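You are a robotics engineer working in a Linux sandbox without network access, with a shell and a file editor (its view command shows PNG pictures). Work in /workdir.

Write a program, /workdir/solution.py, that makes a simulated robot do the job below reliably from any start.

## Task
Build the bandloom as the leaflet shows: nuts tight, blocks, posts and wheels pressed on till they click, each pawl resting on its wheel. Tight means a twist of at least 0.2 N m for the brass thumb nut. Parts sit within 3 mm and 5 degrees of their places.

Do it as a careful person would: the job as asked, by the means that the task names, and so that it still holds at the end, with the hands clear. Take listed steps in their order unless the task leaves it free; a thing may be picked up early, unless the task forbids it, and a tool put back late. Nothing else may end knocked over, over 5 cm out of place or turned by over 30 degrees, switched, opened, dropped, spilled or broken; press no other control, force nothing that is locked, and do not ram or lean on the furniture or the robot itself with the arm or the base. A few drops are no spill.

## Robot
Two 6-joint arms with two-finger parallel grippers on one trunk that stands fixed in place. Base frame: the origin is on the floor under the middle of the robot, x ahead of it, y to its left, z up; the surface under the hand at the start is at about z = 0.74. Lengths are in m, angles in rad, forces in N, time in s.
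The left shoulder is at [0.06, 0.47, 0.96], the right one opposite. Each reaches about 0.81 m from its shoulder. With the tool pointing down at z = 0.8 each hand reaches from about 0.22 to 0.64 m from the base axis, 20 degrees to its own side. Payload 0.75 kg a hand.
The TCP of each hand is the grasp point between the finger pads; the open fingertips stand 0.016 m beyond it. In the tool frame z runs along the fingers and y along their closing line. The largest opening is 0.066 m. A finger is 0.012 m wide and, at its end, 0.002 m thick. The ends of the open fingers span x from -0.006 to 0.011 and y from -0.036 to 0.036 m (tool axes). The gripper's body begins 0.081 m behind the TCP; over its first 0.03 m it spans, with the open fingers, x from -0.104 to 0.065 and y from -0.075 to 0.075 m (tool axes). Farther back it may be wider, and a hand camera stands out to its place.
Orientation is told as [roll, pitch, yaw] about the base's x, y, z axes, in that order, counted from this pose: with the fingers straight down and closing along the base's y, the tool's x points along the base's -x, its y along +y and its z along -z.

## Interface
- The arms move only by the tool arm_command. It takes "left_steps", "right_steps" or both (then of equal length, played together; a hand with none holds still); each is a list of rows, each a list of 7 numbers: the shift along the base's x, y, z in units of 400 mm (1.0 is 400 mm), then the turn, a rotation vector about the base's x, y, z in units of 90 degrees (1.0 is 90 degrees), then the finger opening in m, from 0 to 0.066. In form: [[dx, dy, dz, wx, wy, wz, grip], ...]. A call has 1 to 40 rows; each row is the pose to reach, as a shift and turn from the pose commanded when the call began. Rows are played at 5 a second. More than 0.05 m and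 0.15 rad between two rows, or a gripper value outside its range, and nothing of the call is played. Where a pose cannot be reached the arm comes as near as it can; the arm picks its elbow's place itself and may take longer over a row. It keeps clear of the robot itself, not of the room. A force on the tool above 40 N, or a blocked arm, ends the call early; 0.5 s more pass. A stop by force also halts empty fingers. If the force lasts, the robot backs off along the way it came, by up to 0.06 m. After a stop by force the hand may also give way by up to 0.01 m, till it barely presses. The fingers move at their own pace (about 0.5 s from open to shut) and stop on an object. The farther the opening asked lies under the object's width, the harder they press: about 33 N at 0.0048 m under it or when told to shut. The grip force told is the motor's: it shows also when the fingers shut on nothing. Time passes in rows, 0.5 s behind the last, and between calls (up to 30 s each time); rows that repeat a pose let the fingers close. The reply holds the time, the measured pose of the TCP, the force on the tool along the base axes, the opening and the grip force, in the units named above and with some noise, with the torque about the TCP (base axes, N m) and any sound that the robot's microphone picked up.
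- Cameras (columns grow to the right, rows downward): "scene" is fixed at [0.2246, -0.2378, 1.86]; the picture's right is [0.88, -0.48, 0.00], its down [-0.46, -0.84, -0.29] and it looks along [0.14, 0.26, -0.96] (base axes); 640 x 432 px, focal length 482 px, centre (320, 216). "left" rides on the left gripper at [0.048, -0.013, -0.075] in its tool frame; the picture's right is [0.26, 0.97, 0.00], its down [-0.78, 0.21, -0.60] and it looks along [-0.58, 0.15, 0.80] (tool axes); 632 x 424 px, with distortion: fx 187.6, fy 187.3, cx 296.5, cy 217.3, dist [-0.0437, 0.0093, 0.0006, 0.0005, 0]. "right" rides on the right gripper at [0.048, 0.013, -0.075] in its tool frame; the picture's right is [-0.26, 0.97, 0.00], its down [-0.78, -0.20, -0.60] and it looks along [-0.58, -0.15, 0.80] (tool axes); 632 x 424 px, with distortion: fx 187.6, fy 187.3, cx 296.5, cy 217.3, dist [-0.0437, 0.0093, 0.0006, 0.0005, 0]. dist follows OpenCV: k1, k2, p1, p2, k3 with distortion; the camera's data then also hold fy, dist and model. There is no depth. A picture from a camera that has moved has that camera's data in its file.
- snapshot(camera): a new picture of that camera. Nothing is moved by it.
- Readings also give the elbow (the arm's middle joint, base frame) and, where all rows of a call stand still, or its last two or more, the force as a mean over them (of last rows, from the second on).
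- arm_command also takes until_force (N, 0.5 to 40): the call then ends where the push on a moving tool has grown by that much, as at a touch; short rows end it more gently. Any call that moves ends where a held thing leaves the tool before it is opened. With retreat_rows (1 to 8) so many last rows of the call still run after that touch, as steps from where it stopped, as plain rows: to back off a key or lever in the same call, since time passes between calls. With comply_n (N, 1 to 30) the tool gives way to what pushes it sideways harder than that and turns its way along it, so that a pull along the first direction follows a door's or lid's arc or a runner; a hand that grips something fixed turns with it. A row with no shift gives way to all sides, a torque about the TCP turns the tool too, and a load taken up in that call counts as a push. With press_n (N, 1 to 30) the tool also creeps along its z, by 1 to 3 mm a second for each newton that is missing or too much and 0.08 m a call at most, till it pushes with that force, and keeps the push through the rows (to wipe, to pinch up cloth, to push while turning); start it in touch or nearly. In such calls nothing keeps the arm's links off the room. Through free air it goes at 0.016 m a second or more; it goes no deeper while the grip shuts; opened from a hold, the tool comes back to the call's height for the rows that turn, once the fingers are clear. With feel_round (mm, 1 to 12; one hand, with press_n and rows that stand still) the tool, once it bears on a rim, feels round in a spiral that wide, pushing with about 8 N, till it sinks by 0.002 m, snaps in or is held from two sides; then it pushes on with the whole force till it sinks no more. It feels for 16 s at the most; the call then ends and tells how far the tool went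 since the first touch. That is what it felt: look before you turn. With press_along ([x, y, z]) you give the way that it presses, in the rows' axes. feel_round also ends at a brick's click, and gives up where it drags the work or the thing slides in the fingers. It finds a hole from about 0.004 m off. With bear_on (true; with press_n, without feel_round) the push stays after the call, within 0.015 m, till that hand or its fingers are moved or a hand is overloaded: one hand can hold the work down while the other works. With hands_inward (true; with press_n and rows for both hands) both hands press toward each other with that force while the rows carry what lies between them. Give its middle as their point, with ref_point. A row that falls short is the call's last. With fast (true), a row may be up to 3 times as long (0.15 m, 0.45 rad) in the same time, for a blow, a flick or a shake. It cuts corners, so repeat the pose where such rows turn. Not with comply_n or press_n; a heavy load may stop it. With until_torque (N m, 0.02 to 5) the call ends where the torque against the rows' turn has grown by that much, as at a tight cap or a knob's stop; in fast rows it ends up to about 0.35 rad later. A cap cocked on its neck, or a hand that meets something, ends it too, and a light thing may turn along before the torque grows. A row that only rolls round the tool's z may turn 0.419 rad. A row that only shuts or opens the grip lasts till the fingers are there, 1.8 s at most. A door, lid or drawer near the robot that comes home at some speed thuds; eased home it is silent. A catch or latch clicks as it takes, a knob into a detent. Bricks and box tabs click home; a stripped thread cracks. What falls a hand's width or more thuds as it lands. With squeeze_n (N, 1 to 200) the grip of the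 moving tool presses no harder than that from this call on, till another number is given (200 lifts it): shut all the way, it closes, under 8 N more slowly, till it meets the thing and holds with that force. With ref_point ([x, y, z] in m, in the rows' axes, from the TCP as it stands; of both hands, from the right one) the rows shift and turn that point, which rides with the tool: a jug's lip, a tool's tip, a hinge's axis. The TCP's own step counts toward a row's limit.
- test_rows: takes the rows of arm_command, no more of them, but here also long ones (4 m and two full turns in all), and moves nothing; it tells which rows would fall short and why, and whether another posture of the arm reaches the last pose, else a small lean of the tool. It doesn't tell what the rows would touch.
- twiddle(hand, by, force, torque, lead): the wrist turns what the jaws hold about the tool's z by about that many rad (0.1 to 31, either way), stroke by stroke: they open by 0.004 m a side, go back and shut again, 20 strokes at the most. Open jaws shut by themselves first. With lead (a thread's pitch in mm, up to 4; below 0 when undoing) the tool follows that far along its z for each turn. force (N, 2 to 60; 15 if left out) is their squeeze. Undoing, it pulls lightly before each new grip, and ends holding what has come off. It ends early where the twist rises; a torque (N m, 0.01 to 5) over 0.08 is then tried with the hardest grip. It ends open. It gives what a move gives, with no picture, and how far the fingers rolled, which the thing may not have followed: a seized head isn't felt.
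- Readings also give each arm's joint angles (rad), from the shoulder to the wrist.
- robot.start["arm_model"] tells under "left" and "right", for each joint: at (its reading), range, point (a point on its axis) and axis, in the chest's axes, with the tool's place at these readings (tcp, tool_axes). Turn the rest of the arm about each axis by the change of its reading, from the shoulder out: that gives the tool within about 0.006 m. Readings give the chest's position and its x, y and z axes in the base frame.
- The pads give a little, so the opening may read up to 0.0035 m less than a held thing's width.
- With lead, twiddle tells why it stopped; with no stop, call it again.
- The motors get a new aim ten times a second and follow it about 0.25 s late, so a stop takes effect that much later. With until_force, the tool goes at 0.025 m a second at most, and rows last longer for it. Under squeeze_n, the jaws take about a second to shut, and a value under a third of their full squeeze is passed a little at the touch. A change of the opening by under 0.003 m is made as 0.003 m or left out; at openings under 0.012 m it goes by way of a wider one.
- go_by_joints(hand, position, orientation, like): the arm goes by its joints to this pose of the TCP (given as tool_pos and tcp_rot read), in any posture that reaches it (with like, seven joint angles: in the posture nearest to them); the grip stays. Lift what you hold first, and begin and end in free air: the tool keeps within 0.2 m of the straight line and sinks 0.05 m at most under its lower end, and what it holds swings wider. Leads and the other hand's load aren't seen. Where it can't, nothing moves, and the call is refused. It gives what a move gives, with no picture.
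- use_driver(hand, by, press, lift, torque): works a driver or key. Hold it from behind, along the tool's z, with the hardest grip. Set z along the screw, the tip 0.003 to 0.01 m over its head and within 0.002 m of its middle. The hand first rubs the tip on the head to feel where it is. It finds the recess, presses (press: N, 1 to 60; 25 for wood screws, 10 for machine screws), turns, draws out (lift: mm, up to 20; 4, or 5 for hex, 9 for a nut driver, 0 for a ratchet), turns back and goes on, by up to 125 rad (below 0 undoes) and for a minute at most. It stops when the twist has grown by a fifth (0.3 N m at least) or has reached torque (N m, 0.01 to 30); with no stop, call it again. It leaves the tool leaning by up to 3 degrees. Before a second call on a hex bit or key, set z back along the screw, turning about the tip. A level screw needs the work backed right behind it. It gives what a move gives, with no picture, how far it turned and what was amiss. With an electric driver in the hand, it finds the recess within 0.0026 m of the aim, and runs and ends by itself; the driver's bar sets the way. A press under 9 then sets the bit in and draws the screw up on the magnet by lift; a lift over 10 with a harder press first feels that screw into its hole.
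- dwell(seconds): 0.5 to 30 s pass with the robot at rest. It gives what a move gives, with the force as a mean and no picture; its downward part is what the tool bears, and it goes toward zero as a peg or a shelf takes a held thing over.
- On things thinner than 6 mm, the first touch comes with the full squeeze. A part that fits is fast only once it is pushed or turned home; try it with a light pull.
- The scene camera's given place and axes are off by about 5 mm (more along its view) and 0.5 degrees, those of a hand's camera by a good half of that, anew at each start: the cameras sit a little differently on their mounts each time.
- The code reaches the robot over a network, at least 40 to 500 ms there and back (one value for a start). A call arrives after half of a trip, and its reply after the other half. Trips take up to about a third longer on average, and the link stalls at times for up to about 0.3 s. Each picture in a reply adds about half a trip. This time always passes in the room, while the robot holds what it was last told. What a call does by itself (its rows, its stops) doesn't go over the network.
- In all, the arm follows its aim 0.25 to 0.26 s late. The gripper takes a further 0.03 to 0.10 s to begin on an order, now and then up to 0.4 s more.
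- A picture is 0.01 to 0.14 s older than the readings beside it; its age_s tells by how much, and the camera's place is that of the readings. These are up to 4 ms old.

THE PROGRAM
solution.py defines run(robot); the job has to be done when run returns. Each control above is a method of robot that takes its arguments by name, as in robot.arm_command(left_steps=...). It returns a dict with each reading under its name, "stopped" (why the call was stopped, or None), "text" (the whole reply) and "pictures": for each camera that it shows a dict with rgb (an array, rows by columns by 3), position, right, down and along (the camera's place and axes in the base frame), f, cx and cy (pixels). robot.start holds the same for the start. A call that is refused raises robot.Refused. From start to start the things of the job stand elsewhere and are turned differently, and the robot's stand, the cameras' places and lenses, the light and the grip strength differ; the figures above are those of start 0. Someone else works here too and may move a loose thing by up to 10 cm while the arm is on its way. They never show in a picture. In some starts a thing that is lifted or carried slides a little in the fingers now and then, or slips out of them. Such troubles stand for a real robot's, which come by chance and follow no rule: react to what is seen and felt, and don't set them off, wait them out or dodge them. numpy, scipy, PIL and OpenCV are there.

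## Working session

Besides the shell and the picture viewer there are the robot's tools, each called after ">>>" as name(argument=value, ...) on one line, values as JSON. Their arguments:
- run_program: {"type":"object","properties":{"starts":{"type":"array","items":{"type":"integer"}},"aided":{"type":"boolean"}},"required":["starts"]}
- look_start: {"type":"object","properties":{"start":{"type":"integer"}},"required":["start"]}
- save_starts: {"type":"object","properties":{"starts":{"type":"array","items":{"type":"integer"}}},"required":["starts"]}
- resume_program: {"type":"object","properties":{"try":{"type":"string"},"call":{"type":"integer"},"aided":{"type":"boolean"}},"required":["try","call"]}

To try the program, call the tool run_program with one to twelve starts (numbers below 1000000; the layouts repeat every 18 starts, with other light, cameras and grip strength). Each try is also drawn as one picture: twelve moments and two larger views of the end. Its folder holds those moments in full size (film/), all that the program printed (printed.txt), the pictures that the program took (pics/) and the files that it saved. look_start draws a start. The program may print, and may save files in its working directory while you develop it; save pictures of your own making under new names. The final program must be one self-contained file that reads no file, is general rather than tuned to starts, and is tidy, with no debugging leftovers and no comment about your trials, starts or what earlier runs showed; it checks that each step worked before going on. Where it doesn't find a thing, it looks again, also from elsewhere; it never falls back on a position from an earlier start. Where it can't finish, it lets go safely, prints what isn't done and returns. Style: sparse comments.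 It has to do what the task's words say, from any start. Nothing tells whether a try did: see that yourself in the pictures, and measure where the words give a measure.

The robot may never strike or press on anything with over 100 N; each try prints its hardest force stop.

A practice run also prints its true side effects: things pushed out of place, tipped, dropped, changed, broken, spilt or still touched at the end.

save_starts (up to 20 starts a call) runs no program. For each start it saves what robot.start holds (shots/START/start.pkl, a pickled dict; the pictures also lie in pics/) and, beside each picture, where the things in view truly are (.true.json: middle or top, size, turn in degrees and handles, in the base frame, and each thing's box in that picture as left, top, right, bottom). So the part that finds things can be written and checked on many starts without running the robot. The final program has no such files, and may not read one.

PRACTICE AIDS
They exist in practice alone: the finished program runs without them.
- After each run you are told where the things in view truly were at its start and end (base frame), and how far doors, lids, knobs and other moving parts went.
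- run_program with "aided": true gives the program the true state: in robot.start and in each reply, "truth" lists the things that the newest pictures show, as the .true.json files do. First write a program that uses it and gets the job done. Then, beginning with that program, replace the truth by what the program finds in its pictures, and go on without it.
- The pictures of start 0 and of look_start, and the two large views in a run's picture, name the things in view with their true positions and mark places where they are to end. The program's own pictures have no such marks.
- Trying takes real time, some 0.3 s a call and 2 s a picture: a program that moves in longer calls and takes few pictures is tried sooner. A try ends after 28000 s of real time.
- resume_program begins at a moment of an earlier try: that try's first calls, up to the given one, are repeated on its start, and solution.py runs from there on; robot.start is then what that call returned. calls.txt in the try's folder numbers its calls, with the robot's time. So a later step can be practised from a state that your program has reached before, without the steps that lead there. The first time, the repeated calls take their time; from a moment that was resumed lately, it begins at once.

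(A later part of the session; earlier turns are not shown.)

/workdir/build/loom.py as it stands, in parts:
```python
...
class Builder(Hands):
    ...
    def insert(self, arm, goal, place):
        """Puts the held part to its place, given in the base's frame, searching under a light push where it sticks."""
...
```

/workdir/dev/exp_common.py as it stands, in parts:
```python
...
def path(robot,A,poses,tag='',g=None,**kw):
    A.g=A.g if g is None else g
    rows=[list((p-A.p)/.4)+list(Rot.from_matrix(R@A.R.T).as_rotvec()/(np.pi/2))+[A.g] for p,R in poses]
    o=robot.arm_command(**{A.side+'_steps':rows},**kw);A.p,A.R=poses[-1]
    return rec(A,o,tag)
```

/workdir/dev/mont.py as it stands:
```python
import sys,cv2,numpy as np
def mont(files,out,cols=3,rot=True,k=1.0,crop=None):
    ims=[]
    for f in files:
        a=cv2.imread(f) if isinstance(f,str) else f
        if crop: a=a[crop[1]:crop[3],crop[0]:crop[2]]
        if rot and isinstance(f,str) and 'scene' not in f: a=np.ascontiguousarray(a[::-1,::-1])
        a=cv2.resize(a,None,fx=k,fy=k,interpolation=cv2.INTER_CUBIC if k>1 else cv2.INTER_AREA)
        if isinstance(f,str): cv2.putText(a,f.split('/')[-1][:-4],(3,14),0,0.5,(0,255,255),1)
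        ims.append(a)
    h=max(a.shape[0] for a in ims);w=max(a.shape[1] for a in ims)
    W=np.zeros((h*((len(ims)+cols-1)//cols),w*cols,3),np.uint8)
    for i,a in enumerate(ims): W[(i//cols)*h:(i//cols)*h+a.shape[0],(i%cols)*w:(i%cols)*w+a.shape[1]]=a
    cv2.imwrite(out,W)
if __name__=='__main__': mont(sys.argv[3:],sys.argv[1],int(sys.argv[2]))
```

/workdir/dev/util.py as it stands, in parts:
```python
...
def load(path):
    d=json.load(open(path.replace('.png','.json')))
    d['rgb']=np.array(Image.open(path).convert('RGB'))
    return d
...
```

View /tmp/a.png

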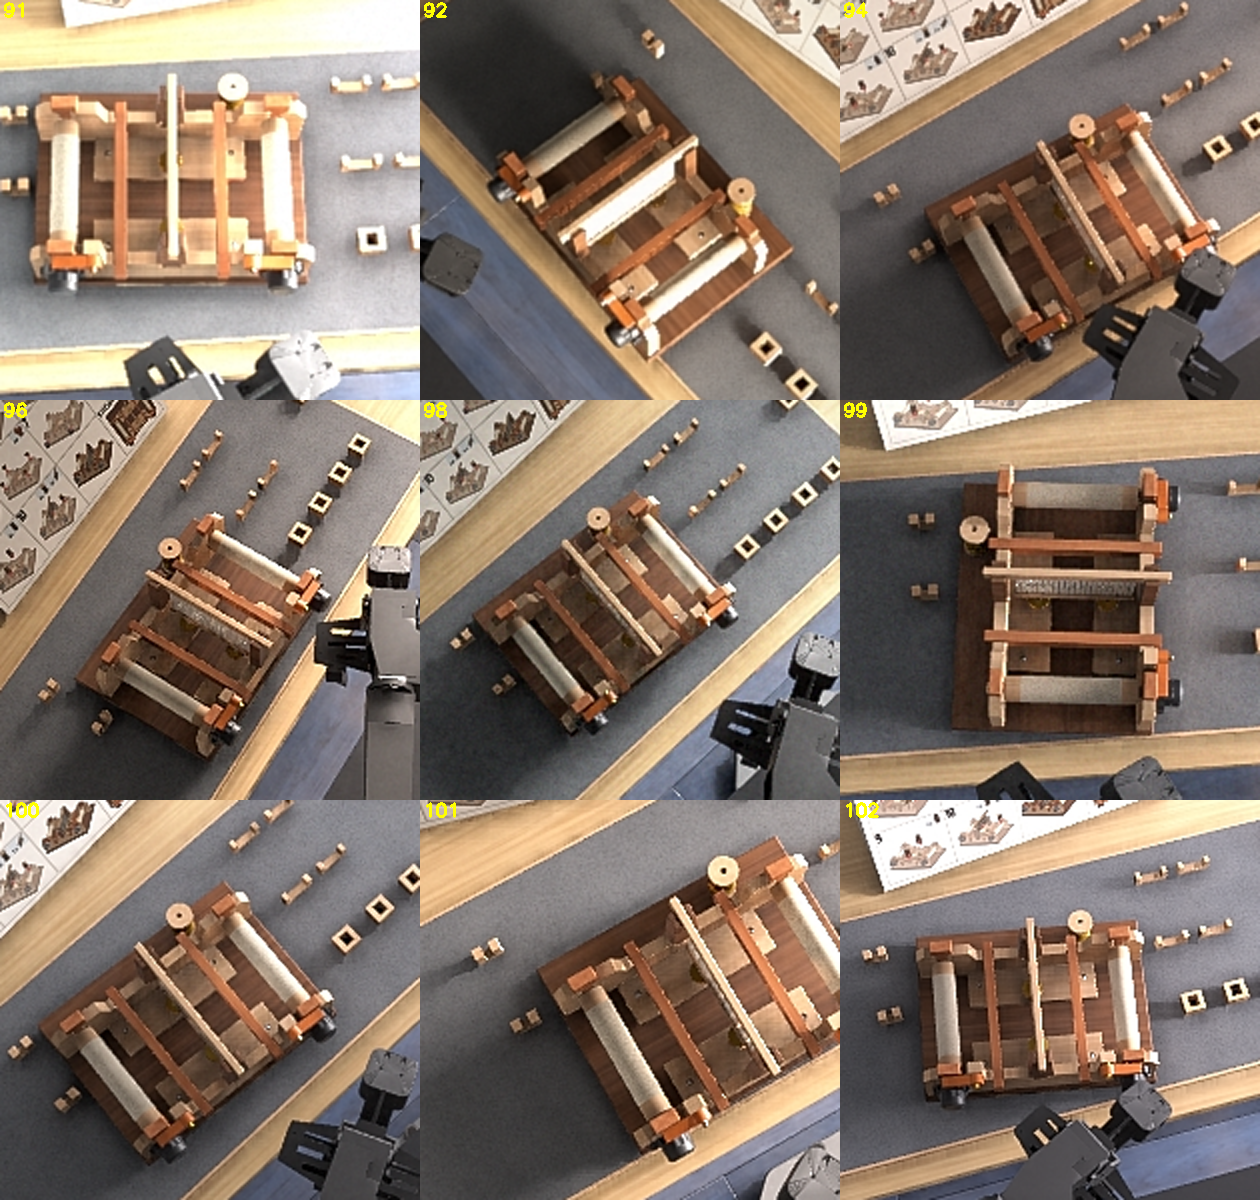

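>>> run_program(starts=[97,103,105,106,107,108,110,111,113,115,122])

```text
start 97: the program ran to its end; ended at 3207 s after 1521 calls; force stops 0; side effects: none; picture: runs/059_start97/film.png
truly, at the start (base frame, m): band loom base middle [0.525, 0.2, 0.779], turned -90.0 degrees; eared loom side middle [0.539, 0.639, 0.793], turned 16.0 degrees; plain loom side middle [0.49, 0.475, 0.786], turned 180.0 degrees; notched brace middle [0.555, -0.118, 0.76], turned 0.0 degrees; round warp beam middle [0.554, -0.001, 0.771], turned -90.0 degrees; notched brace middle [0.555, -0.164, 0.76], turned 0.0 degrees; round warp beam middle [0.554, -0.063, 0.771], turned -90.0 degrees; orange pawl middle [0.353, -0.162, 0.755], turned -180.0 degrees; orange pawl middle [0.306, -0.231, 0.746], turned -72.0 degrees; white rigid heddle middle [0.55, 0.397, 0.794], turned -90.0 degrees; yellow weft bobbin middle [0.404, -0.272, 0.755], turned -166.0 degrees; brass thumb nut middle [0.344, 0.273, 0.756], turned -89.0 degrees; brass thumb nut middle [0.348, 0.347, 0.756], turned 42.0 degrees; black ratchet wheel middle [0.365, 0.032, 0.763], turned -143.0 degrees; black ratchet wheel middle [0.35, 0.173, 0.763], turned 53.0 degrees; bearing block middle [0.358, -0.075, 0.756], turned 27.0 degrees
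truly, at the end (base frame, m): band loom base middle [0.469, 0.211, 0.779], turned -100.0 degrees; eared loom side middle [0.384, 0.226, 0.809], turned -100.0 degrees; plain loom side middle [0.505, 0.204, 0.802], turned 79.0 degrees; notched brace middle [0.459, 0.268, 0.806], turned -11.0 degrees; round warp beam middle [0.42, 0.102, 0.816], turned -101.0 degrees; notched brace middle [0.438, 0.16, 0.806], turned -11.0 degrees; round warp beam middle [0.463, 0.328, 0.816], turned 79.0 degrees; orange pawl middle [0.337, 0.134, 0.844], turned -101.0 degrees; orange pawl middle [0.372, 0.329, 0.844], turned 79.0 degrees; white rigid heddle middle [0.449, 0.214, 0.84], turned -101.0 degrees; yellow weft bobbin middle [0.55, 0.124, 0.792], turned 121.0 degrees; brass thumb nut middle [0.488, 0.207, 0.782], turned -151.0 degrees; brass thumb nut middle [0.409, 0.222, 0.782], turned -176.0 degrees; black ratchet wheel middle [0.322, 0.121, 0.816], turned 79.0 degrees; black ratchet wheel middle [0.366, 0.347, 0.816], turned -101.0 degrees; bearing block middle [0.55, 0.312, 0.839], turned -103.0 degrees
Setback: the wheel is not where it was
Setback: the beam slipped out
The bandloom is built.

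start 103: the program ran to its end; ended at 3177 s after 1533 calls; force stops 0; side effects: none; picture: runs/059_start103/film.png
truly, at the start (base frame, m): band loom base middle [0.526, 0.2, 0.779], turned -90.0 degrees; eared loom side middle [0.534, 0.6, 0.793], turned 177.0 degrees; plain loom side middle [0.49, 0.475, 0.786], turned 180.0 degrees; notched brace middle [0.555, -0.118, 0.76], turned 0.0 degrees; round warp beam middle [0.554, -0.001, 0.771], turned -90.0 degrees; notched brace middle [0.639, -0.16, 0.76], turned 4.0 degrees; round warp beam middle [0.554, -0.063, 0.771], turned -90.0 degrees; orange pawl middle [0.353, -0.162, 0.755], turned -180.0 degrees; orange pawl middle [0.334, -0.202, 0.755], turned -160.0 degrees; white rigid heddle middle [0.55, 0.397, 0.794], turned -90.0 degrees; yellow weft bobbin middle [0.486, -0.256, 0.767], turned 75.0 degrees; brass thumb nut middle [0.326, 0.407, 0.756], turned -26.0 degrees; brass thumb nut middle [0.356, 0.342, 0.756], turned -8.0 degrees; black ratchet wheel middle [0.364, 0.063, 0.763], turned -5.0 degrees; black ratchet wheel middle [0.349, -0.039, 0.763], turned 157.0 degrees; bearing block middle [0.32, 0.142, 0.756], turned 37.0 degrees
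truly, at the end (base frame, m): band loom base middle [0.49, 0.214, 0.779], turned -93.0 degrees; eared loom side middle [0.403, 0.219, 0.809], turned -94.0 degrees; plain loom side middle [0.527, 0.212, 0.802], turned 87.0 degrees; notched brace middle [0.466, 0.161, 0.806], turned 177.0 degrees; round warp beam middle [0.47, 0.33, 0.816], turned -94.0 degrees; notched brace middle [0.473, 0.27, 0.806], turned -3.0 degrees; round warp beam middle [0.455, 0.101, 0.816], turned -94.0 degrees; orange pawl middle [0.366, 0.123, 0.844], turned -94.0 degrees; orange pawl middle [0.38, 0.32, 0.844], turned 86.0 degrees; white rigid heddle middle [0.472, 0.215, 0.84], turned 87.0 degrees; yellow weft bobbin middle [0.581, 0.139, 0.792], turned 79.0 degrees; brass thumb nut middle [0.509, 0.213, 0.782], turned 77.0 degrees; brass thumb nut middle [0.429, 0.218, 0.782], turned -8.0 degrees; black ratchet wheel middle [0.357, 0.107, 0.816], turned 86.0 degrees; black ratchet wheel middle [0.371, 0.337, 0.816], turned 86.0 degrees; bearing block middle [0.38, 0.105, 0.839], turned 87.0 degrees
Setback: the nut has turned in the fingers
Setback: the left arm stopped: something is in its way
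Setback: the post is not where it was
Setback: the heddle is not in its place
The bandloom is built.

start 105: the program ran to its end; ended at 3596 s after 1672 calls; force stops 0; side effects: none; picture: runs/059_start105/film.png
truly, at the start (base frame, m): band loom base middle [0.525, 0.2, 0.779], turned -90.0 degrees; eared loom side middle [0.541, 0.593, 0.793], turned 5.0 degrees; plain loom side middle [0.49, 0.475, 0.786], turned 180.0 degrees; notched brace middle [0.555, -0.118, 0.76], turned 0.0 degrees; round warp beam middle [0.554, -0.001, 0.771], turned -90.0 degrees; notched brace middle [0.555, -0.164, 0.76], turned 0.0 degrees; round warp beam middle [0.554, -0.063, 0.771], turned -90.0 degrees; orange pawl middle [0.353, -0.162, 0.755], turned 180.0 degrees; orange pawl middle [0.343, -0.205, 0.755], turned -157.0 degrees; white rigid heddle middle [0.55, 0.397, 0.794], turned -90.0 degrees; yellow weft bobbin middle [0.478, -0.216, 0.776], turned -90.0 degrees; brass thumb nut middle [0.377, 0.306, 0.756], turned 27.0 degrees; brass thumb nut middle [0.32, 0.268, 0.756], turned 123.0 degrees; black ratchet wheel middle [0.357, 0.021, 0.763], turned -18.0 degrees; black ratchet wheel middle [0.341, 0.178, 0.763], turned 57.0 degrees; bearing block middle [0.423, -0.029, 0.756], turned -92.0 degrees
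truly, at the end (base frame, m): band loom base middle [0.464, 0.216, 0.779], turned -98.0 degrees; eared loom side middle [0.378, 0.228, 0.809], turned -98.0 degrees; plain loom side middle [0.499, 0.212, 0.802], turned 82.0 degrees; notched brace middle [0.45, 0.274, 0.806], turned -8.0 degrees; round warp beam middle [0.42, 0.106, 0.816], turned -98.0 degrees; notched brace middle [0.435, 0.165, 0.806], turned 172.0 degrees; round warp beam middle [0.452, 0.334, 0.816], turned 82.0 degrees; orange pawl middle [0.334, 0.134, 0.844], turned -98.0 degrees; orange pawl middle [0.361, 0.33, 0.844], turned 82.0 degrees; white rigid heddle middle [0.441, 0.219, 0.84], turned 82.0 degrees; yellow weft bobbin middle [0.549, 0.134, 0.792], turned -163.0 degrees; brass thumb nut middle [0.483, 0.214, 0.782], turned -8.0 degrees; brass thumb nut middle [0.404, 0.225, 0.782], turned -165.0 degrees; black ratchet wheel middle [0.354, 0.347, 0.816], turned 82.0 degrees; black ratchet wheel middle [0.322, 0.12, 0.816], turned 82.0 degrees; bearing block middle [0.378, 0.344, 0.839], turned 81.0 degrees
Setback: the brace is not where it was
Setback: the post is not where it was
Setback: the heddle is not in its place
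Setback: the heddle is not in its place
Setback: the heddle is not in its place
The bandloom is built.

start 106: the program ran to its end; ended at 3551 s after 1695 calls; force stops 0; side effects: none; picture: runs/059_start106/film.png
truly, at the start (base frame, m): band loom base middle [0.526, 0.2, 0.779], turned -90.0 degrees; eared loom side middle [0.537, 0.643, 0.794], turned 167.0 degrees; plain loom side middle [0.49, 0.475, 0.786], turned 180.0 degrees; notched brace middle [0.555, -0.118, 0.76], turned 0.0 degrees; round warp beam middle [0.554, -0.001, 0.771], turned -90.0 degrees; notched brace middle [0.555, -0.164, 0.76], turned 0.0 degrees; round warp beam middle [0.554, -0.063, 0.771], turned -90.0 degrees; orange pawl middle [0.353, -0.162, 0.755], turned -180.0 degrees; orange pawl middle [0.347, -0.126, 0.755], turned -10.0 degrees; white rigid heddle middle [0.55, 0.397, 0.794], turned -90.0 degrees; yellow weft bobbin middle [0.333, -0.287, 0.755], turned 169.0 degrees; brass thumb nut middle [0.379, 0.217, 0.756], turned 111.0 degrees; brass thumb nut middle [0.306, 0.252, 0.749], turned 34.0 degrees; black ratchet wheel middle [0.316, 0.114, 0.763], turned -118.0 degrees; black ratchet wheel middle [0.348, -0.044, 0.763], turned 72.0 degrees; bearing block middle [0.382, 0.299, 0.756], turned -32.0 degrees
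truly, at the end (base frame, m): band loom base middle [0.427, 0.218, 0.779], turned -98.0 degrees; eared loom side middle [0.341, 0.23, 0.809], turned -98.0 degrees; plain loom side middle [0.463, 0.213, 0.802], turned 82.0 degrees; notched brace middle [0.414, 0.275, 0.806], turned -8.0 degrees; round warp beam middle [0.383, 0.108, 0.816], turned -98.0 degrees; notched brace middle [0.398, 0.167, 0.806], turned -8.0 degrees; round warp beam middle [0.414, 0.336, 0.816], turned 82.0 degrees; orange pawl middle [0.326, 0.332, 0.844], turned 82.0 degrees; orange pawl middle [0.296, 0.137, 0.844], turned -98.0 degrees; white rigid heddle middle [0.406, 0.221, 0.84], turned -98.0 degrees; yellow weft bobbin middle [0.512, 0.135, 0.792], turned -31.0 degrees; brass thumb nut middle [0.446, 0.215, 0.782], turned -165.0 degrees; brass thumb nut middle [0.367, 0.227, 0.782], turned -162.0 degrees; black ratchet wheel middle [0.315, 0.349, 0.816], turned -98.0 degrees; black ratchet wheel middle [0.285, 0.121, 0.816], turned -98.0 degrees; bearing block middle [0.341, 0.346, 0.839], turned -97.0 degrees
Setback: the block does not come to lie right in the hand
Setback: the plain side slipped out
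Setback: the block is not where it was
Setback: no way to move the block
The bandloom is built.

start 107: the program ran to its end; ended at 6176 s after 2302 calls; force stops 0; side effects: none; picture: runs/059_start107/film.png
truly, at the start (base frame, m): band loom base middle [0.486, 0.225, 0.779], turned -173.0 degrees; eared loom side middle [0.485, 0.654, 0.792], turned 17.0 degrees; plain loom side middle [0.49, 0.475, 0.786], turned -180.0 degrees; notched brace middle [0.555, -0.118, 0.76], turned 0.0 degrees; round warp beam middle [0.554, -0.001, 0.771], turned -90.0 degrees; notched brace middle [0.555, -0.164, 0.76], turned 0.0 degrees; round warp beam middle [0.554, -0.063, 0.771], turned -90.0 degrees; orange pawl middle [0.353, -0.162, 0.755], turned 180.0 degrees; orange pawl middle [0.353, -0.212, 0.755], turned -180.0 degrees; white rigid heddle middle [0.55, 0.397, 0.794], turned -90.0 degrees; yellow weft bobbin middle [0.478, -0.216, 0.776], turned -90.0 degrees; brass thumb nut middle [0.303, 0.435, 0.748], turned 138.0 degrees; brass thumb nut middle [0.4, 0.415, 0.756], turned 95.0 degrees; black ratchet wheel middle [0.352, -0.012, 0.763], turned -90.0 degrees; black ratchet wheel middle [0.305, -0.093, 0.761], turned 153.0 degrees; bearing block middle [0.393, 0.045, 0.756], turned -132.0 degrees
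truly, at the end (base frame, m): band loom base middle [0.465, 0.224, 0.779], turned 179.0 degrees; eared loom side middle [0.467, 0.31, 0.809], turned 179.0 degrees; plain loom side middle [0.464, 0.188, 0.802], turned -1.0 degrees; notched brace middle [0.52, 0.243, 0.806], turned -91.0 degrees; round warp beam middle [0.58, 0.248, 0.816], turned 178.0 degrees; notched brace middle [0.41, 0.246, 0.806], turned -91.0 degrees; round warp beam middle [0.35, 0.256, 0.816], turned -1.0 degrees; orange pawl middle [0.345, -0.145, 0.755], turned 179.0 degrees; orange pawl middle [0.345, -0.194, 0.755], turned 179.0 degrees; white rigid heddle middle [0.549, 0.412, 0.794], turned -90.0 degrees; yellow weft bobbin middle [0.468, -0.2, 0.776], turned -91.0 degrees; brass thumb nut middle [0.466, 0.284, 0.782], turned -74.0 degrees; brass thumb nut middle [0.465, 0.204, 0.782], turned 152.0 degrees; black ratchet wheel middle [0.583, 0.347, 0.816], turned -2.0 degrees; black ratchet wheel middle [0.166, -0.087, 0.06], turned 168.0 degrees; bearing block middle [0.352, 0.328, 0.839], turned 176.0 degrees
Setback: the nut does not come tight
Setback: the nut does not come tight
Setback: the nut does not come tight
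Setback: the nut does not come tight
Setback: the nut does not come tight
Setback: the block is not where it was
Setback: the block slipped out
Setback: the left arm stopped: out of reach
Setback: the left arm stopped: out of reach
Setback: no wheel is to be found
Setback: no wheel is to be found
Setback: no wheel is to be found
Setback: no wheel is to be found
Setback: no wheel is to be found
Setback: no wheel is to be found
Setback: no wheel is to be found
Setback: no wheel is to be found
Setback: no wheel is to be found
Setback: no wheel is to be found
Setback: no wheel is to be found
Setback: no wheel is to be found
Setback: no wheel is to be found
Setback: no wheel is to be found
Setback: no wheel is to be found
Setback: no wheel is to be found
Setback: no wheel is to be found
Setback: no wheel is to be found
Setback: no wheel is to be found
Setback: no wheel is to be found
Gave up: no wheel is to be found
Not done: wheel, pawl, pawl, post, post, bobbin, heddle

start 108: the program ran to its end; ended at 3370 s after 1582 calls; force stops 0; side effects: none; picture: runs/059_start108/film.png
truly, at the start (base frame, m): band loom base middle [0.53, 0.092, 0.779], turned -90.0 degrees; eared loom side middle [0.431, 0.501, 0.793], turned 174.0 degrees; plain loom side middle [0.495, 0.367, 0.786], turned 180.0 degrees; notched brace middle [0.559, -0.226, 0.76], turned 0.0 degrees; round warp beam middle [0.558, -0.109, 0.771], turned -90.0 degrees; notched brace middle [0.593, -0.264, 0.76], turned -4.0 degrees; round warp beam middle [0.558, -0.171, 0.771], turned -90.0 degrees; orange pawl middle [0.357, -0.269, 0.755], turned 180.0 degrees; orange pawl middle [0.394, -0.363, 0.752], turned -107.0 degrees; white rigid heddle middle [0.555, 0.289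, 0.794], turned -90.0 degrees; yellow weft bobbin middle [0.444, -0.389, 0.755], turned 178.0 degrees; brass thumb nut middle [0.359, 0.233, 0.756], turned 171.0 degrees; brass thumb nut middle [0.311, 0.344, 0.749], turned 175.0 degrees; black ratchet wheel middle [0.313, 0.107, 0.762], turned 105.0 degrees; black ratchet wheel middle [0.334, -0.192, 0.763], turned -144.0 degrees; bearing block middle [0.38, -0.073, 0.756], turned 170.0 degrees
truly, at the end (base frame, m): band loom base middle [0.434, 0.11, 0.779], turned -94.0 degrees; eared loom side middle [0.348, 0.115, 0.809], turned -94.0 degrees; plain loom side middle [0.47, 0.108, 0.802], turned 86.0 degrees; notched brace middle [0.417, 0.166, 0.806], turned -4.0 degrees; round warp beam middle [0.399, -0.003, 0.816], turned -94.0 degrees; notched brace middle [0.41, 0.057, 0.806], turned -4.0 degrees; round warp beam middle [0.413, 0.226, 0.816], turned 87.0 degrees; orange pawl middle [0.325, 0.216, 0.844], turned 86.0 degrees; orange pawl middle [0.31, 0.019, 0.844], turned -94.0 degrees; white rigid heddle middle [0.412, 0.112, 0.84], turned 86.0 degrees; yellow weft bobbin middle [0.524, 0.034, 0.792], turned 17.0 degrees; brass thumb nut middle [0.453, 0.109, 0.782], turned -171.0 degrees; brass thumb nut middle [0.374, 0.114, 0.782], turned -168.0 degrees; black ratchet wheel middle [0.314, 0.232, 0.816], turned 87.0 degrees; black ratchet wheel middle [0.3, 0.004, 0.816], turned 86.0 degrees; bearing block middle [0.488, -0.008, 0.839], turned 85.0 degrees
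Setback: the block is not where it was
Setback: the right arm stopped: out of reach
Setback: the pawl is not in its place
Setback: the post is not where it was
The bandloom is built.

start 110: the program ran to its end; ended at 3662 s after 1627 calls; force stops 0; side effects: none; picture: runs/059_start110/film.png
truly, at the start (base frame, m): band loom base middle [0.575, 0.15, 0.779], turned -90.0 degrees; eared loom side middle [0.577, 0.576, 0.793], turned -163.0 degrees; plain loom side middle [0.54, 0.425, 0.786], turned -180.0 degrees; notched brace middle [0.605, -0.168, 0.76], turned 0.0 degrees; round warp beam middle [0.604, -0.051, 0.771], turned -90.0 degrees; notched brace middle [0.605, -0.214, 0.76], turned 0.0 degrees; round warp beam middle [0.604, -0.113, 0.771], turned -90.0 degrees; orange pawl middle [0.403, -0.212, 0.755], turned -180.0 degrees; orange pawl middle [0.381, -0.279, 0.755], turned 148.0 degrees; white rigid heddle middle [0.6, 0.347, 0.794], turned -90.0 degrees; yellow weft bobbin middle [0.561, -0.287, 0.776], turned 66.0 degrees; brass thumb nut middle [0.373, 0.28, 0.756], turned -4.0 degrees; brass thumb nut middle [0.355, 0.405, 0.749], turned -13.0 degrees; black ratchet wheel middle [0.381, -0.071, 0.763], turned -173.0 degrees; black ratchet wheel middle [0.48, -0.284, 0.763], turned -112.0 degrees; bearing block middle [0.366, 0.231, 0.756], turned 3.0 degrees
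truly, at the end (base frame, m): band loom base middle [0.493, 0.172, 0.779], turned -93.0 degrees; eared loom side middle [0.407, 0.177, 0.809], turned -93.0 degrees; plain loom side middle [0.53, 0.17, 0.802], turned 87.0 degrees; notched brace middle [0.477, 0.228, 0.806], turned 177.0 degrees; round warp beam middle [0.459, 0.059, 0.816], turned -94.0 degrees; notched brace middle [0.469, 0.118, 0.806], turned 177.0 degrees; round warp beam middle [0.473, 0.288, 0.816], turned 86.0 degrees; orange pawl middle [0.383, 0.277, 0.844], turned 87.0 degrees; orange pawl middle [0.37, 0.08, 0.844], turned -93.0 degrees; white rigid heddle middle [0.472, 0.173, 0.84], turned -94.0 degrees; yellow weft bobbin middle [0.584, 0.096, 0.792], turned 50.0 degrees; brass thumb nut middle [0.513, 0.171, 0.782], turned -58.0 degrees; brass thumb nut middle [0.433, 0.176, 0.782], turned 56.0 degrees; black ratchet wheel middle [0.374, 0.295, 0.816], turned -94.0 degrees; black ratchet wheel middle [0.36, 0.065, 0.816], turned 86.0 degrees; bearing block middle [0.398, 0.293, 0.839], turned -92.0 degrees
Setback: the block is not where it was
Setback: it is not clear how the block lies
Setback: the bobbin has turned in the fingers
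The bandloom is built.

start 111: the program ran to its end; ended at 7638 s after 2629 calls; force stops 1, the hardest at 40 N; side effects: hl wheel2 on the floor; picture: runs/059_start111/film.png
truly, at the start (base frame, m): band loom base middle [0.526, 0.2, 0.779], turned -90.0 degrees; eared loom side middle [0.535, 0.632, 0.793], turned 29.0 degrees; plain loom side middle [0.49, 0.475, 0.786], turned 180.0 degrees; notched brace middle [0.555, -0.118, 0.76], turned 0.0 degrees; round warp beam middle [0.554, -0.001, 0.771], turned -90.0 degrees; notched brace middle [0.554, -0.151, 0.76], turned -175.0 degrees; round warp beam middle [0.554, -0.063, 0.771], turned -90.0 degrees; orange pawl middle [0.353, -0.162, 0.755], turned -180.0 degrees; orange pawl middle [0.406, -0.255, 0.752], turned -101.0 degrees; white rigid heddle middle [0.55, 0.397, 0.794], turned -90.0 degrees; yellow weft bobbin middle [0.478, -0.216, 0.776], turned -90.0 degrees; brass thumb nut middle [0.306, 0.387, 0.75], turned -145.0 degrees; brass thumb nut middle [0.325, 0.313, 0.756], turned 100.0 degrees; black ratchet wheel middle [0.322, -0.09, 0.763], turned 69.0 degrees; black ratchet wheel middle [0.307, 0.147, 0.761], turned -121.0 degrees; bearing block middle [0.369, 0.089, 0.756], turned 0.0 degrees
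truly, at the end (base frame, m): band loom base middle [0.428, 0.27, 0.79], turned -116.0 degrees; eared loom side middle [0.349, 0.305, 0.82], turned -116.0 degrees; plain loom side middle [0.46, 0.252, 0.813], turned 64.0 degrees; notched brace middle [0.433, 0.325, 0.821], turned -26.0 degrees; round warp beam middle [0.453, 0.381, 0.836], turned -116.0 degrees; notched brace middle [0.385, 0.227, 0.812], turned 154.0 degrees; round warp beam middle [0.351, 0.175, 0.817], turned -115.0 degrees; orange pawl middle [0.353, -0.161, 0.755], turned 180.0 degrees; orange pawl middle [0.406, -0.257, 0.751], turned -101.0 degrees; white rigid heddle middle [0.616, 0.403, 0.793], turned -89.0 degrees; yellow weft bobbin middle [0.478, -0.215, 0.776], turned -90.0 degrees; brass thumb nut middle [0.374, 0.296, 0.792], turned 80.0 degrees; brass thumb nut middle [0.446, 0.261, 0.793], turned 46.0 degrees; black ratchet wheel middle [0.364, 0.425, 0.835], turned 64.0 degrees; bearing block middle [0.43, 0.135, 0.841], turned 64.0 degrees; bearing block middle [0.284, 0.207, 0.84], turned 64.0 degrees
Setback: the nut has turned in the fingers
Setback: the nut has turned in the fingers
Setback: the left arm stopped: stopped in row 13 (left hand): the force on the tool passed its limit at 40 N (the readings are from after the stop); the commanded pose is now the measured one
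Setback: the block does not click
Setback: the block does not click
Setback: the block does not click
Setback: the block does not click
Setback: the block does not click
Setback: no wheel is to be found
Setback: no wheel is to be found
Setback: no wheel is to be found
Setback: no wheel is to be found
Setback: no wheel is to be found
Setback: no wheel is to be found
Setback: no wheel is to be found
Setback: no wheel is to be found
Setback: no wheel is to be found
Setback: no wheel is to be found
Setback: no wheel is to be found
Setback: no wheel is to be found
Setback: no wheel is to be found
Setback: no wheel is to be found
Setback: no wheel is to be found
Setback: no wheel is to be found
Setback: no wheel is to be found
Setback: no wheel is to be found
Setback: no wheel is to be found
Setback: no wheel is to be found
Gave up: no wheel is to be found
Not done: wheel, pawl, pawl, post, post, bobbin, heddle

start 113: the program ran to its end; ended at 3207 s after 1500 calls; force stops 0; side effects: none; picture: runs/059_start113/film.png
truly, at the start (base frame, m): band loom base middle [0.526, 0.1, 0.779], turned -90.0 degrees; eared loom side middle [0.49, 0.489, 0.793], turned 180.0 degrees; plain loom side middle [0.49, 0.375, 0.786], turned 180.0 degrees; notched brace middle [0.555, -0.218, 0.76], turned 0.0 degrees; round warp beam middle [0.554, -0.101, 0.771], turned -90.0 degrees; notched brace middle [0.67, -0.279, 0.76], turned 5.0 degrees; round warp beam middle [0.554, -0.163, 0.771], turned -90.0 degrees; orange pawl middle [0.353, -0.262, 0.755], turned -180.0 degrees; orange pawl middle [0.428, -0.357, 0.751], turned -75.0 degrees; white rigid heddle middle [0.55, 0.297, 0.794], turned -90.0 degrees; yellow weft bobbin middle [0.348, -0.114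, 0.776], turned 153.0 degrees; brass thumb nut middle [0.352, 0.129, 0.756], turned 165.0 degrees; brass thumb nut middle [0.3, 0.35, 0.747], turned -165.0 degrees; black ratchet wheel middle [0.32, 0.069, 0.763], turned -75.0 degrees; black ratchet wheel middle [0.308, -0.192, 0.761], turned 118.0 degrees; bearing block middle [0.369, -0.187, 0.756], turned 54.0 degrees
truly, at the end (base frame, m): band loom base middle [0.431, 0.107, 0.779], turned -92.0 degrees; eared loom side middle [0.344, 0.109, 0.809], turned -92.0 degrees; plain loom side middle [0.467, 0.105, 0.802], turned 88.0 degrees; notched brace middle [0.411, 0.162, 0.806], turned -2.0 degrees; round warp beam middle [0.4, -0.008, 0.816], turned -91.0 degrees; notched brace middle [0.408, 0.052, 0.806], turned -2.0 degrees; round warp beam middle [0.406, 0.222, 0.816], turned -92.0 degrees; orange pawl middle [0.316, 0.209, 0.844], turned 88.0 degrees; orange pawl middle [0.312, 0.012, 0.844], turned -92.0 degrees; white rigid heddle middle [0.41, 0.107, 0.84], turned -92.0 degrees; yellow weft bobbin middle [0.525, 0.034, 0.792], turned 113.0 degrees; brass thumb nut middle [0.45, 0.106, 0.782], turned -141.0 degrees; brass thumb nut middle [0.37, 0.108, 0.782], turned -74.0 degrees; black ratchet wheel middle [0.301, -0.005, 0.816], turned 89.0 degrees; black ratchet wheel middle [0.307, 0.225, 0.816], turned -92.0 degrees; bearing block middle [0.332, 0.225, 0.839], turned -92.0 degrees
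Setback: the beam slipped out
Setback: the pawl is not where it was
Setback: the post is not where it was
The bandloom is built.

start 115: the program ran to its end; ended at 3405 s after 1485 calls; force stops 0; side effects: none; picture: runs/059_start115/film.png
truly, at the start (base frame, m): band loom base middle [0.525, 0.2, 0.779], turned -90.0 degrees; eared loom side middle [0.539, 0.639, 0.793], turned 16.0 degrees; plain loom side middle [0.49, 0.475, 0.786], turned 180.0 degrees; notched brace middle [0.555, -0.118, 0.76], turned 0.0 degrees; round warp beam middle [0.554, -0.001, 0.771], turned -90.0 degrees; notched brace middle [0.555, -0.164, 0.76], turned 0.0 degrees; round warp beam middle [0.554, -0.063, 0.771], turned -90.0 degrees; orange pawl middle [0.353, -0.162, 0.755], turned -180.0 degrees; orange pawl middle [0.306, -0.231, 0.746], turned -72.0 degrees; white rigid heddle middle [0.55, 0.397, 0.794], turned -90.0 degrees; yellow weft bobbin middle [0.404, -0.272, 0.755], turned -166.0 degrees; brass thumb nut middle [0.344, 0.273, 0.756], turned -89.0 degrees; brass thumb nut middle [0.348, 0.347, 0.756], turned 42.0 degrees; black ratchet wheel middle [0.365, 0.032, 0.763], turned -143.0 degrees; black ratchet wheel middle [0.35, 0.173, 0.763], turned 53.0 degrees; bearing block middle [0.358, -0.075, 0.756], turned 27.0 degrees
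truly, at the end (base frame, m): band loom base middle [0.462, 0.211, 0.779], turned -101.0 degrees; eared loom side middle [0.377, 0.228, 0.809], turned -101.0 degrees; plain loom side middle [0.497, 0.205, 0.802], turned 79.0 degrees; notched brace middle [0.452, 0.27, 0.806], turned -11.0 degrees; round warp beam middle [0.414, 0.104, 0.816], turned -101.0 degrees; notched brace middle [0.431, 0.162, 0.806], turned -11.0 degrees; round warp beam middle [0.456, 0.33, 0.816], turned -101.0 degrees; orange pawl middle [0.329, 0.136, 0.844], turned -101.0 degrees; orange pawl middle [0.365, 0.331, 0.844], turned 79.0 degrees; white rigid heddle middle [0.442, 0.215, 0.84], turned -101.0 degrees; yellow weft bobbin middle [0.542, 0.125, 0.792], turned 124.0 degrees; brass thumb nut middle [0.481, 0.208, 0.782], turned 39.0 degrees; brass thumb nut middle [0.402, 0.223, 0.782], turned 126.0 degrees; black ratchet wheel middle [0.358, 0.348, 0.816], turned 79.0 degrees; black ratchet wheel middle [0.316, 0.123, 0.816], turned -101.0 degrees; bearing block middle [0.543, 0.314, 0.839], turned -102.0 degrees
The bandloom is built.

start 122: the program ran to its end; ended at 2977 s after 1430 calls; force stops 0; side effects: none; picture: runs/059_start122/film.png
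truly, at the start (base frame, m): band loom base middle [0.525, 0.1, 0.779], turned -90.0 degrees; eared loom side middle [0.477, 0.497, 0.793], turned 0.0 degrees; plain loom side middle [0.49, 0.375, 0.786], turned -180.0 degrees; notched brace middle [0.555, -0.218, 0.76], turned 0.0 degrees; round warp beam middle [0.554, -0.101, 0.771], turned -90.0 degrees; notched brace middle [0.555, -0.264, 0.76], turned 0.0 degrees; round warp beam middle [0.554, -0.163, 0.771], turned -90.0 degrees; orange pawl middle [0.353, -0.262, 0.755], turned -180.0 degrees; orange pawl middle [0.305, -0.327, 0.746], turned 84.0 degrees; white rigid heddle middle [0.55, 0.297, 0.794], turned -90.0 degrees; yellow weft bobbin middle [0.398, -0.359, 0.767], turned -114.0 degrees; brass thumb nut middle [0.37, 0.124, 0.756], turned 169.0 degrees; brass thumb nut middle [0.365, 0.212, 0.756], turned -154.0 degrees; black ratchet wheel middle [0.343, -0.18, 0.763], turned -29.0 degrees; black ratchet wheel middle [0.356, 0.058, 0.763], turned -50.0 degrees; bearing block middle [0.31, -0.097, 0.754], turned -90.0 degrees
truly, at the end (base frame, m): band loom base middle [0.434, 0.118, 0.779], turned -91.0 degrees; eared loom side middle [0.347, 0.119, 0.809], turned -91.0 degrees; plain loom side middle [0.47, 0.117, 0.802], turned 89.0 degrees; notched brace middle [0.414, 0.173, 0.806], turned -1.0 degrees; round warp beam middle [0.402, 0.003, 0.816], turned -92.0 degrees; notched brace middle [0.411, 0.063, 0.806], turned -1.0 degrees; round warp beam middle [0.409, 0.233, 0.816], turned -91.0 degrees; orange pawl middle [0.32, 0.219, 0.844], turned 89.0 degrees; orange pawl middle [0.315, 0.021, 0.844], turned -91.0 degrees; white rigid heddle middle [0.413, 0.118, 0.84], turned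 -91.0 degrees; yellow weft bobbin middle [0.528, 0.045, 0.792], turned 41.0 degrees; brass thumb nut middle [0.373, 0.119, 0.782], turned 56.0 degrees; brass thumb nut middle [0.453, 0.117, 0.782], turned 103.0 degrees; black ratchet wheel middle [0.31, 0.235, 0.816], turned -91.0 degrees; black ratchet wheel middle [0.303, 0.005, 0.816], turned 88.0 degrees; bearing block middle [0.334, 0.235, 0.839], turned 88.0 degrees
Setback: the post is not where it was
The bandloom is built.
```

View /workdir/runs/059_start107/film.png

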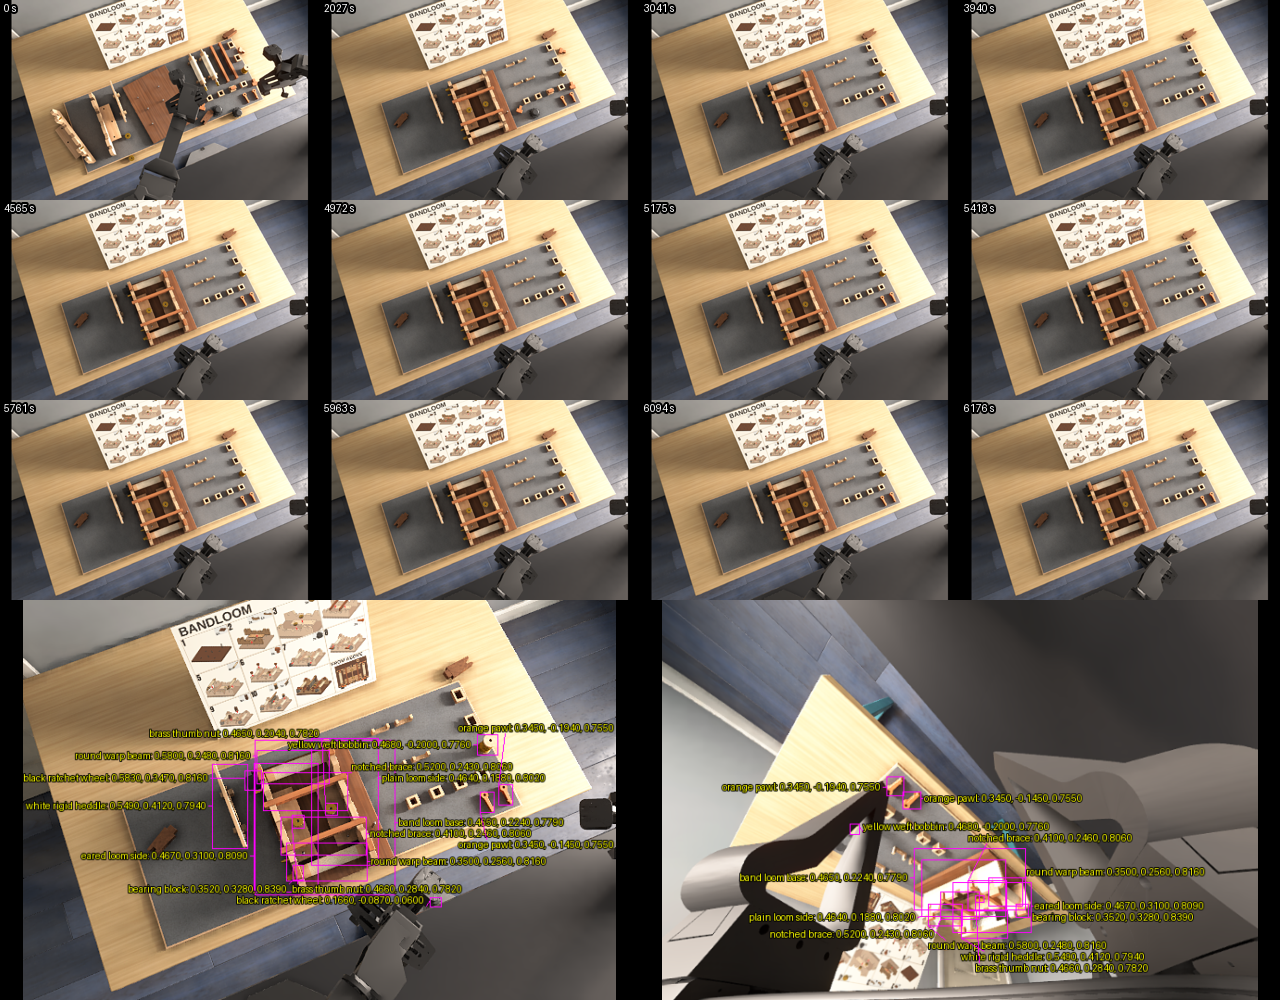

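View /workdir/runs/059_start111/film.png

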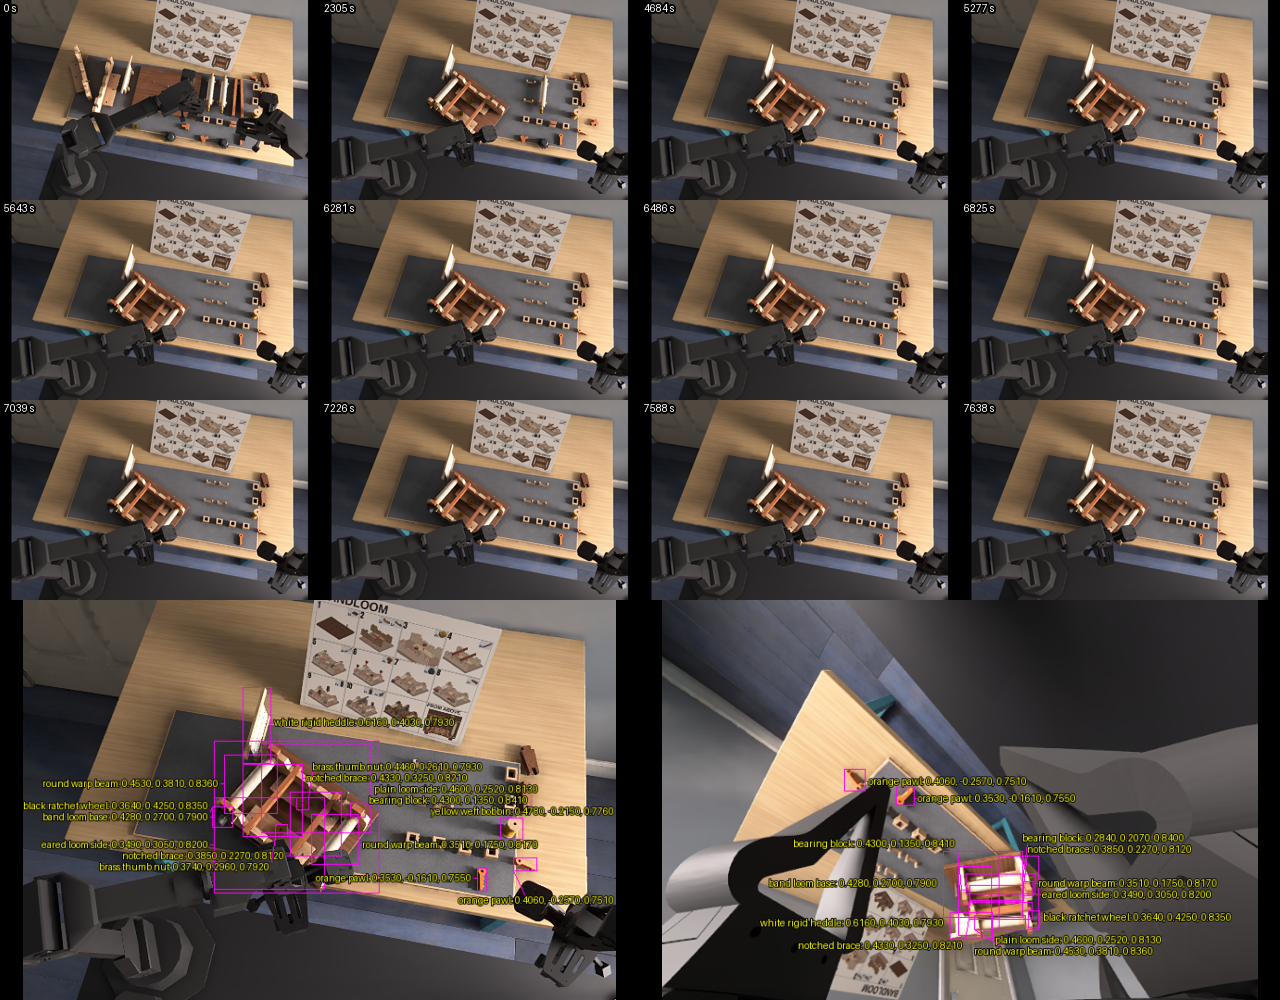

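```bash
cd /workdir; cat > dev/ps.py <<'EOF'
import sys,glob,json,cv2,numpy as np
sys.path.insert(0,'/workdir/dev')
from mont import mont
d='/workdir/runs/'+sys.argv[1];cam=sys.argv[2];a,b=int(sys.argv[3]),int(sys.argv[4]);out=sys.argv[5];W=int(sys.argv[6]) if len(sys.argv)>6 else 320
fs=sorted((int(f.split('/')[-1].split('_')[0]),f) for f in glob.glob(d+'/pics/*.png'));ims=[]
for n,f in fs:
    c=f.split('_')[-1][:-4]
    if a<=n<=b and c[0] in cam:
        im=cv2.imread(f)
        im=im[70:400,90:590] if c=='scene' else im[::-1,::-1]
        im=cv2.resize(np.ascontiguousarray(im),(W,W*2//3),interpolation=cv2.INTER_AREA);p=json.load(open(f[:-4]+'.json'))['position']
        cv2.putText(im,'%d%s'%(n,c[0])+('' if c=='scene' else ' %.2f %.2f %.2f'%tuple(p)),(3,14),0,.45,(0,255,255),1);ims.append(im)
print(len(ims));mont(ims,out,1600//W)
EOF
python dev/ps.py 059_start107 s 1000 1560 /tmp/a.png; python dev/ps.py 059_start111 s 150 900 /tmp/b.png
```

```text
25
15
```

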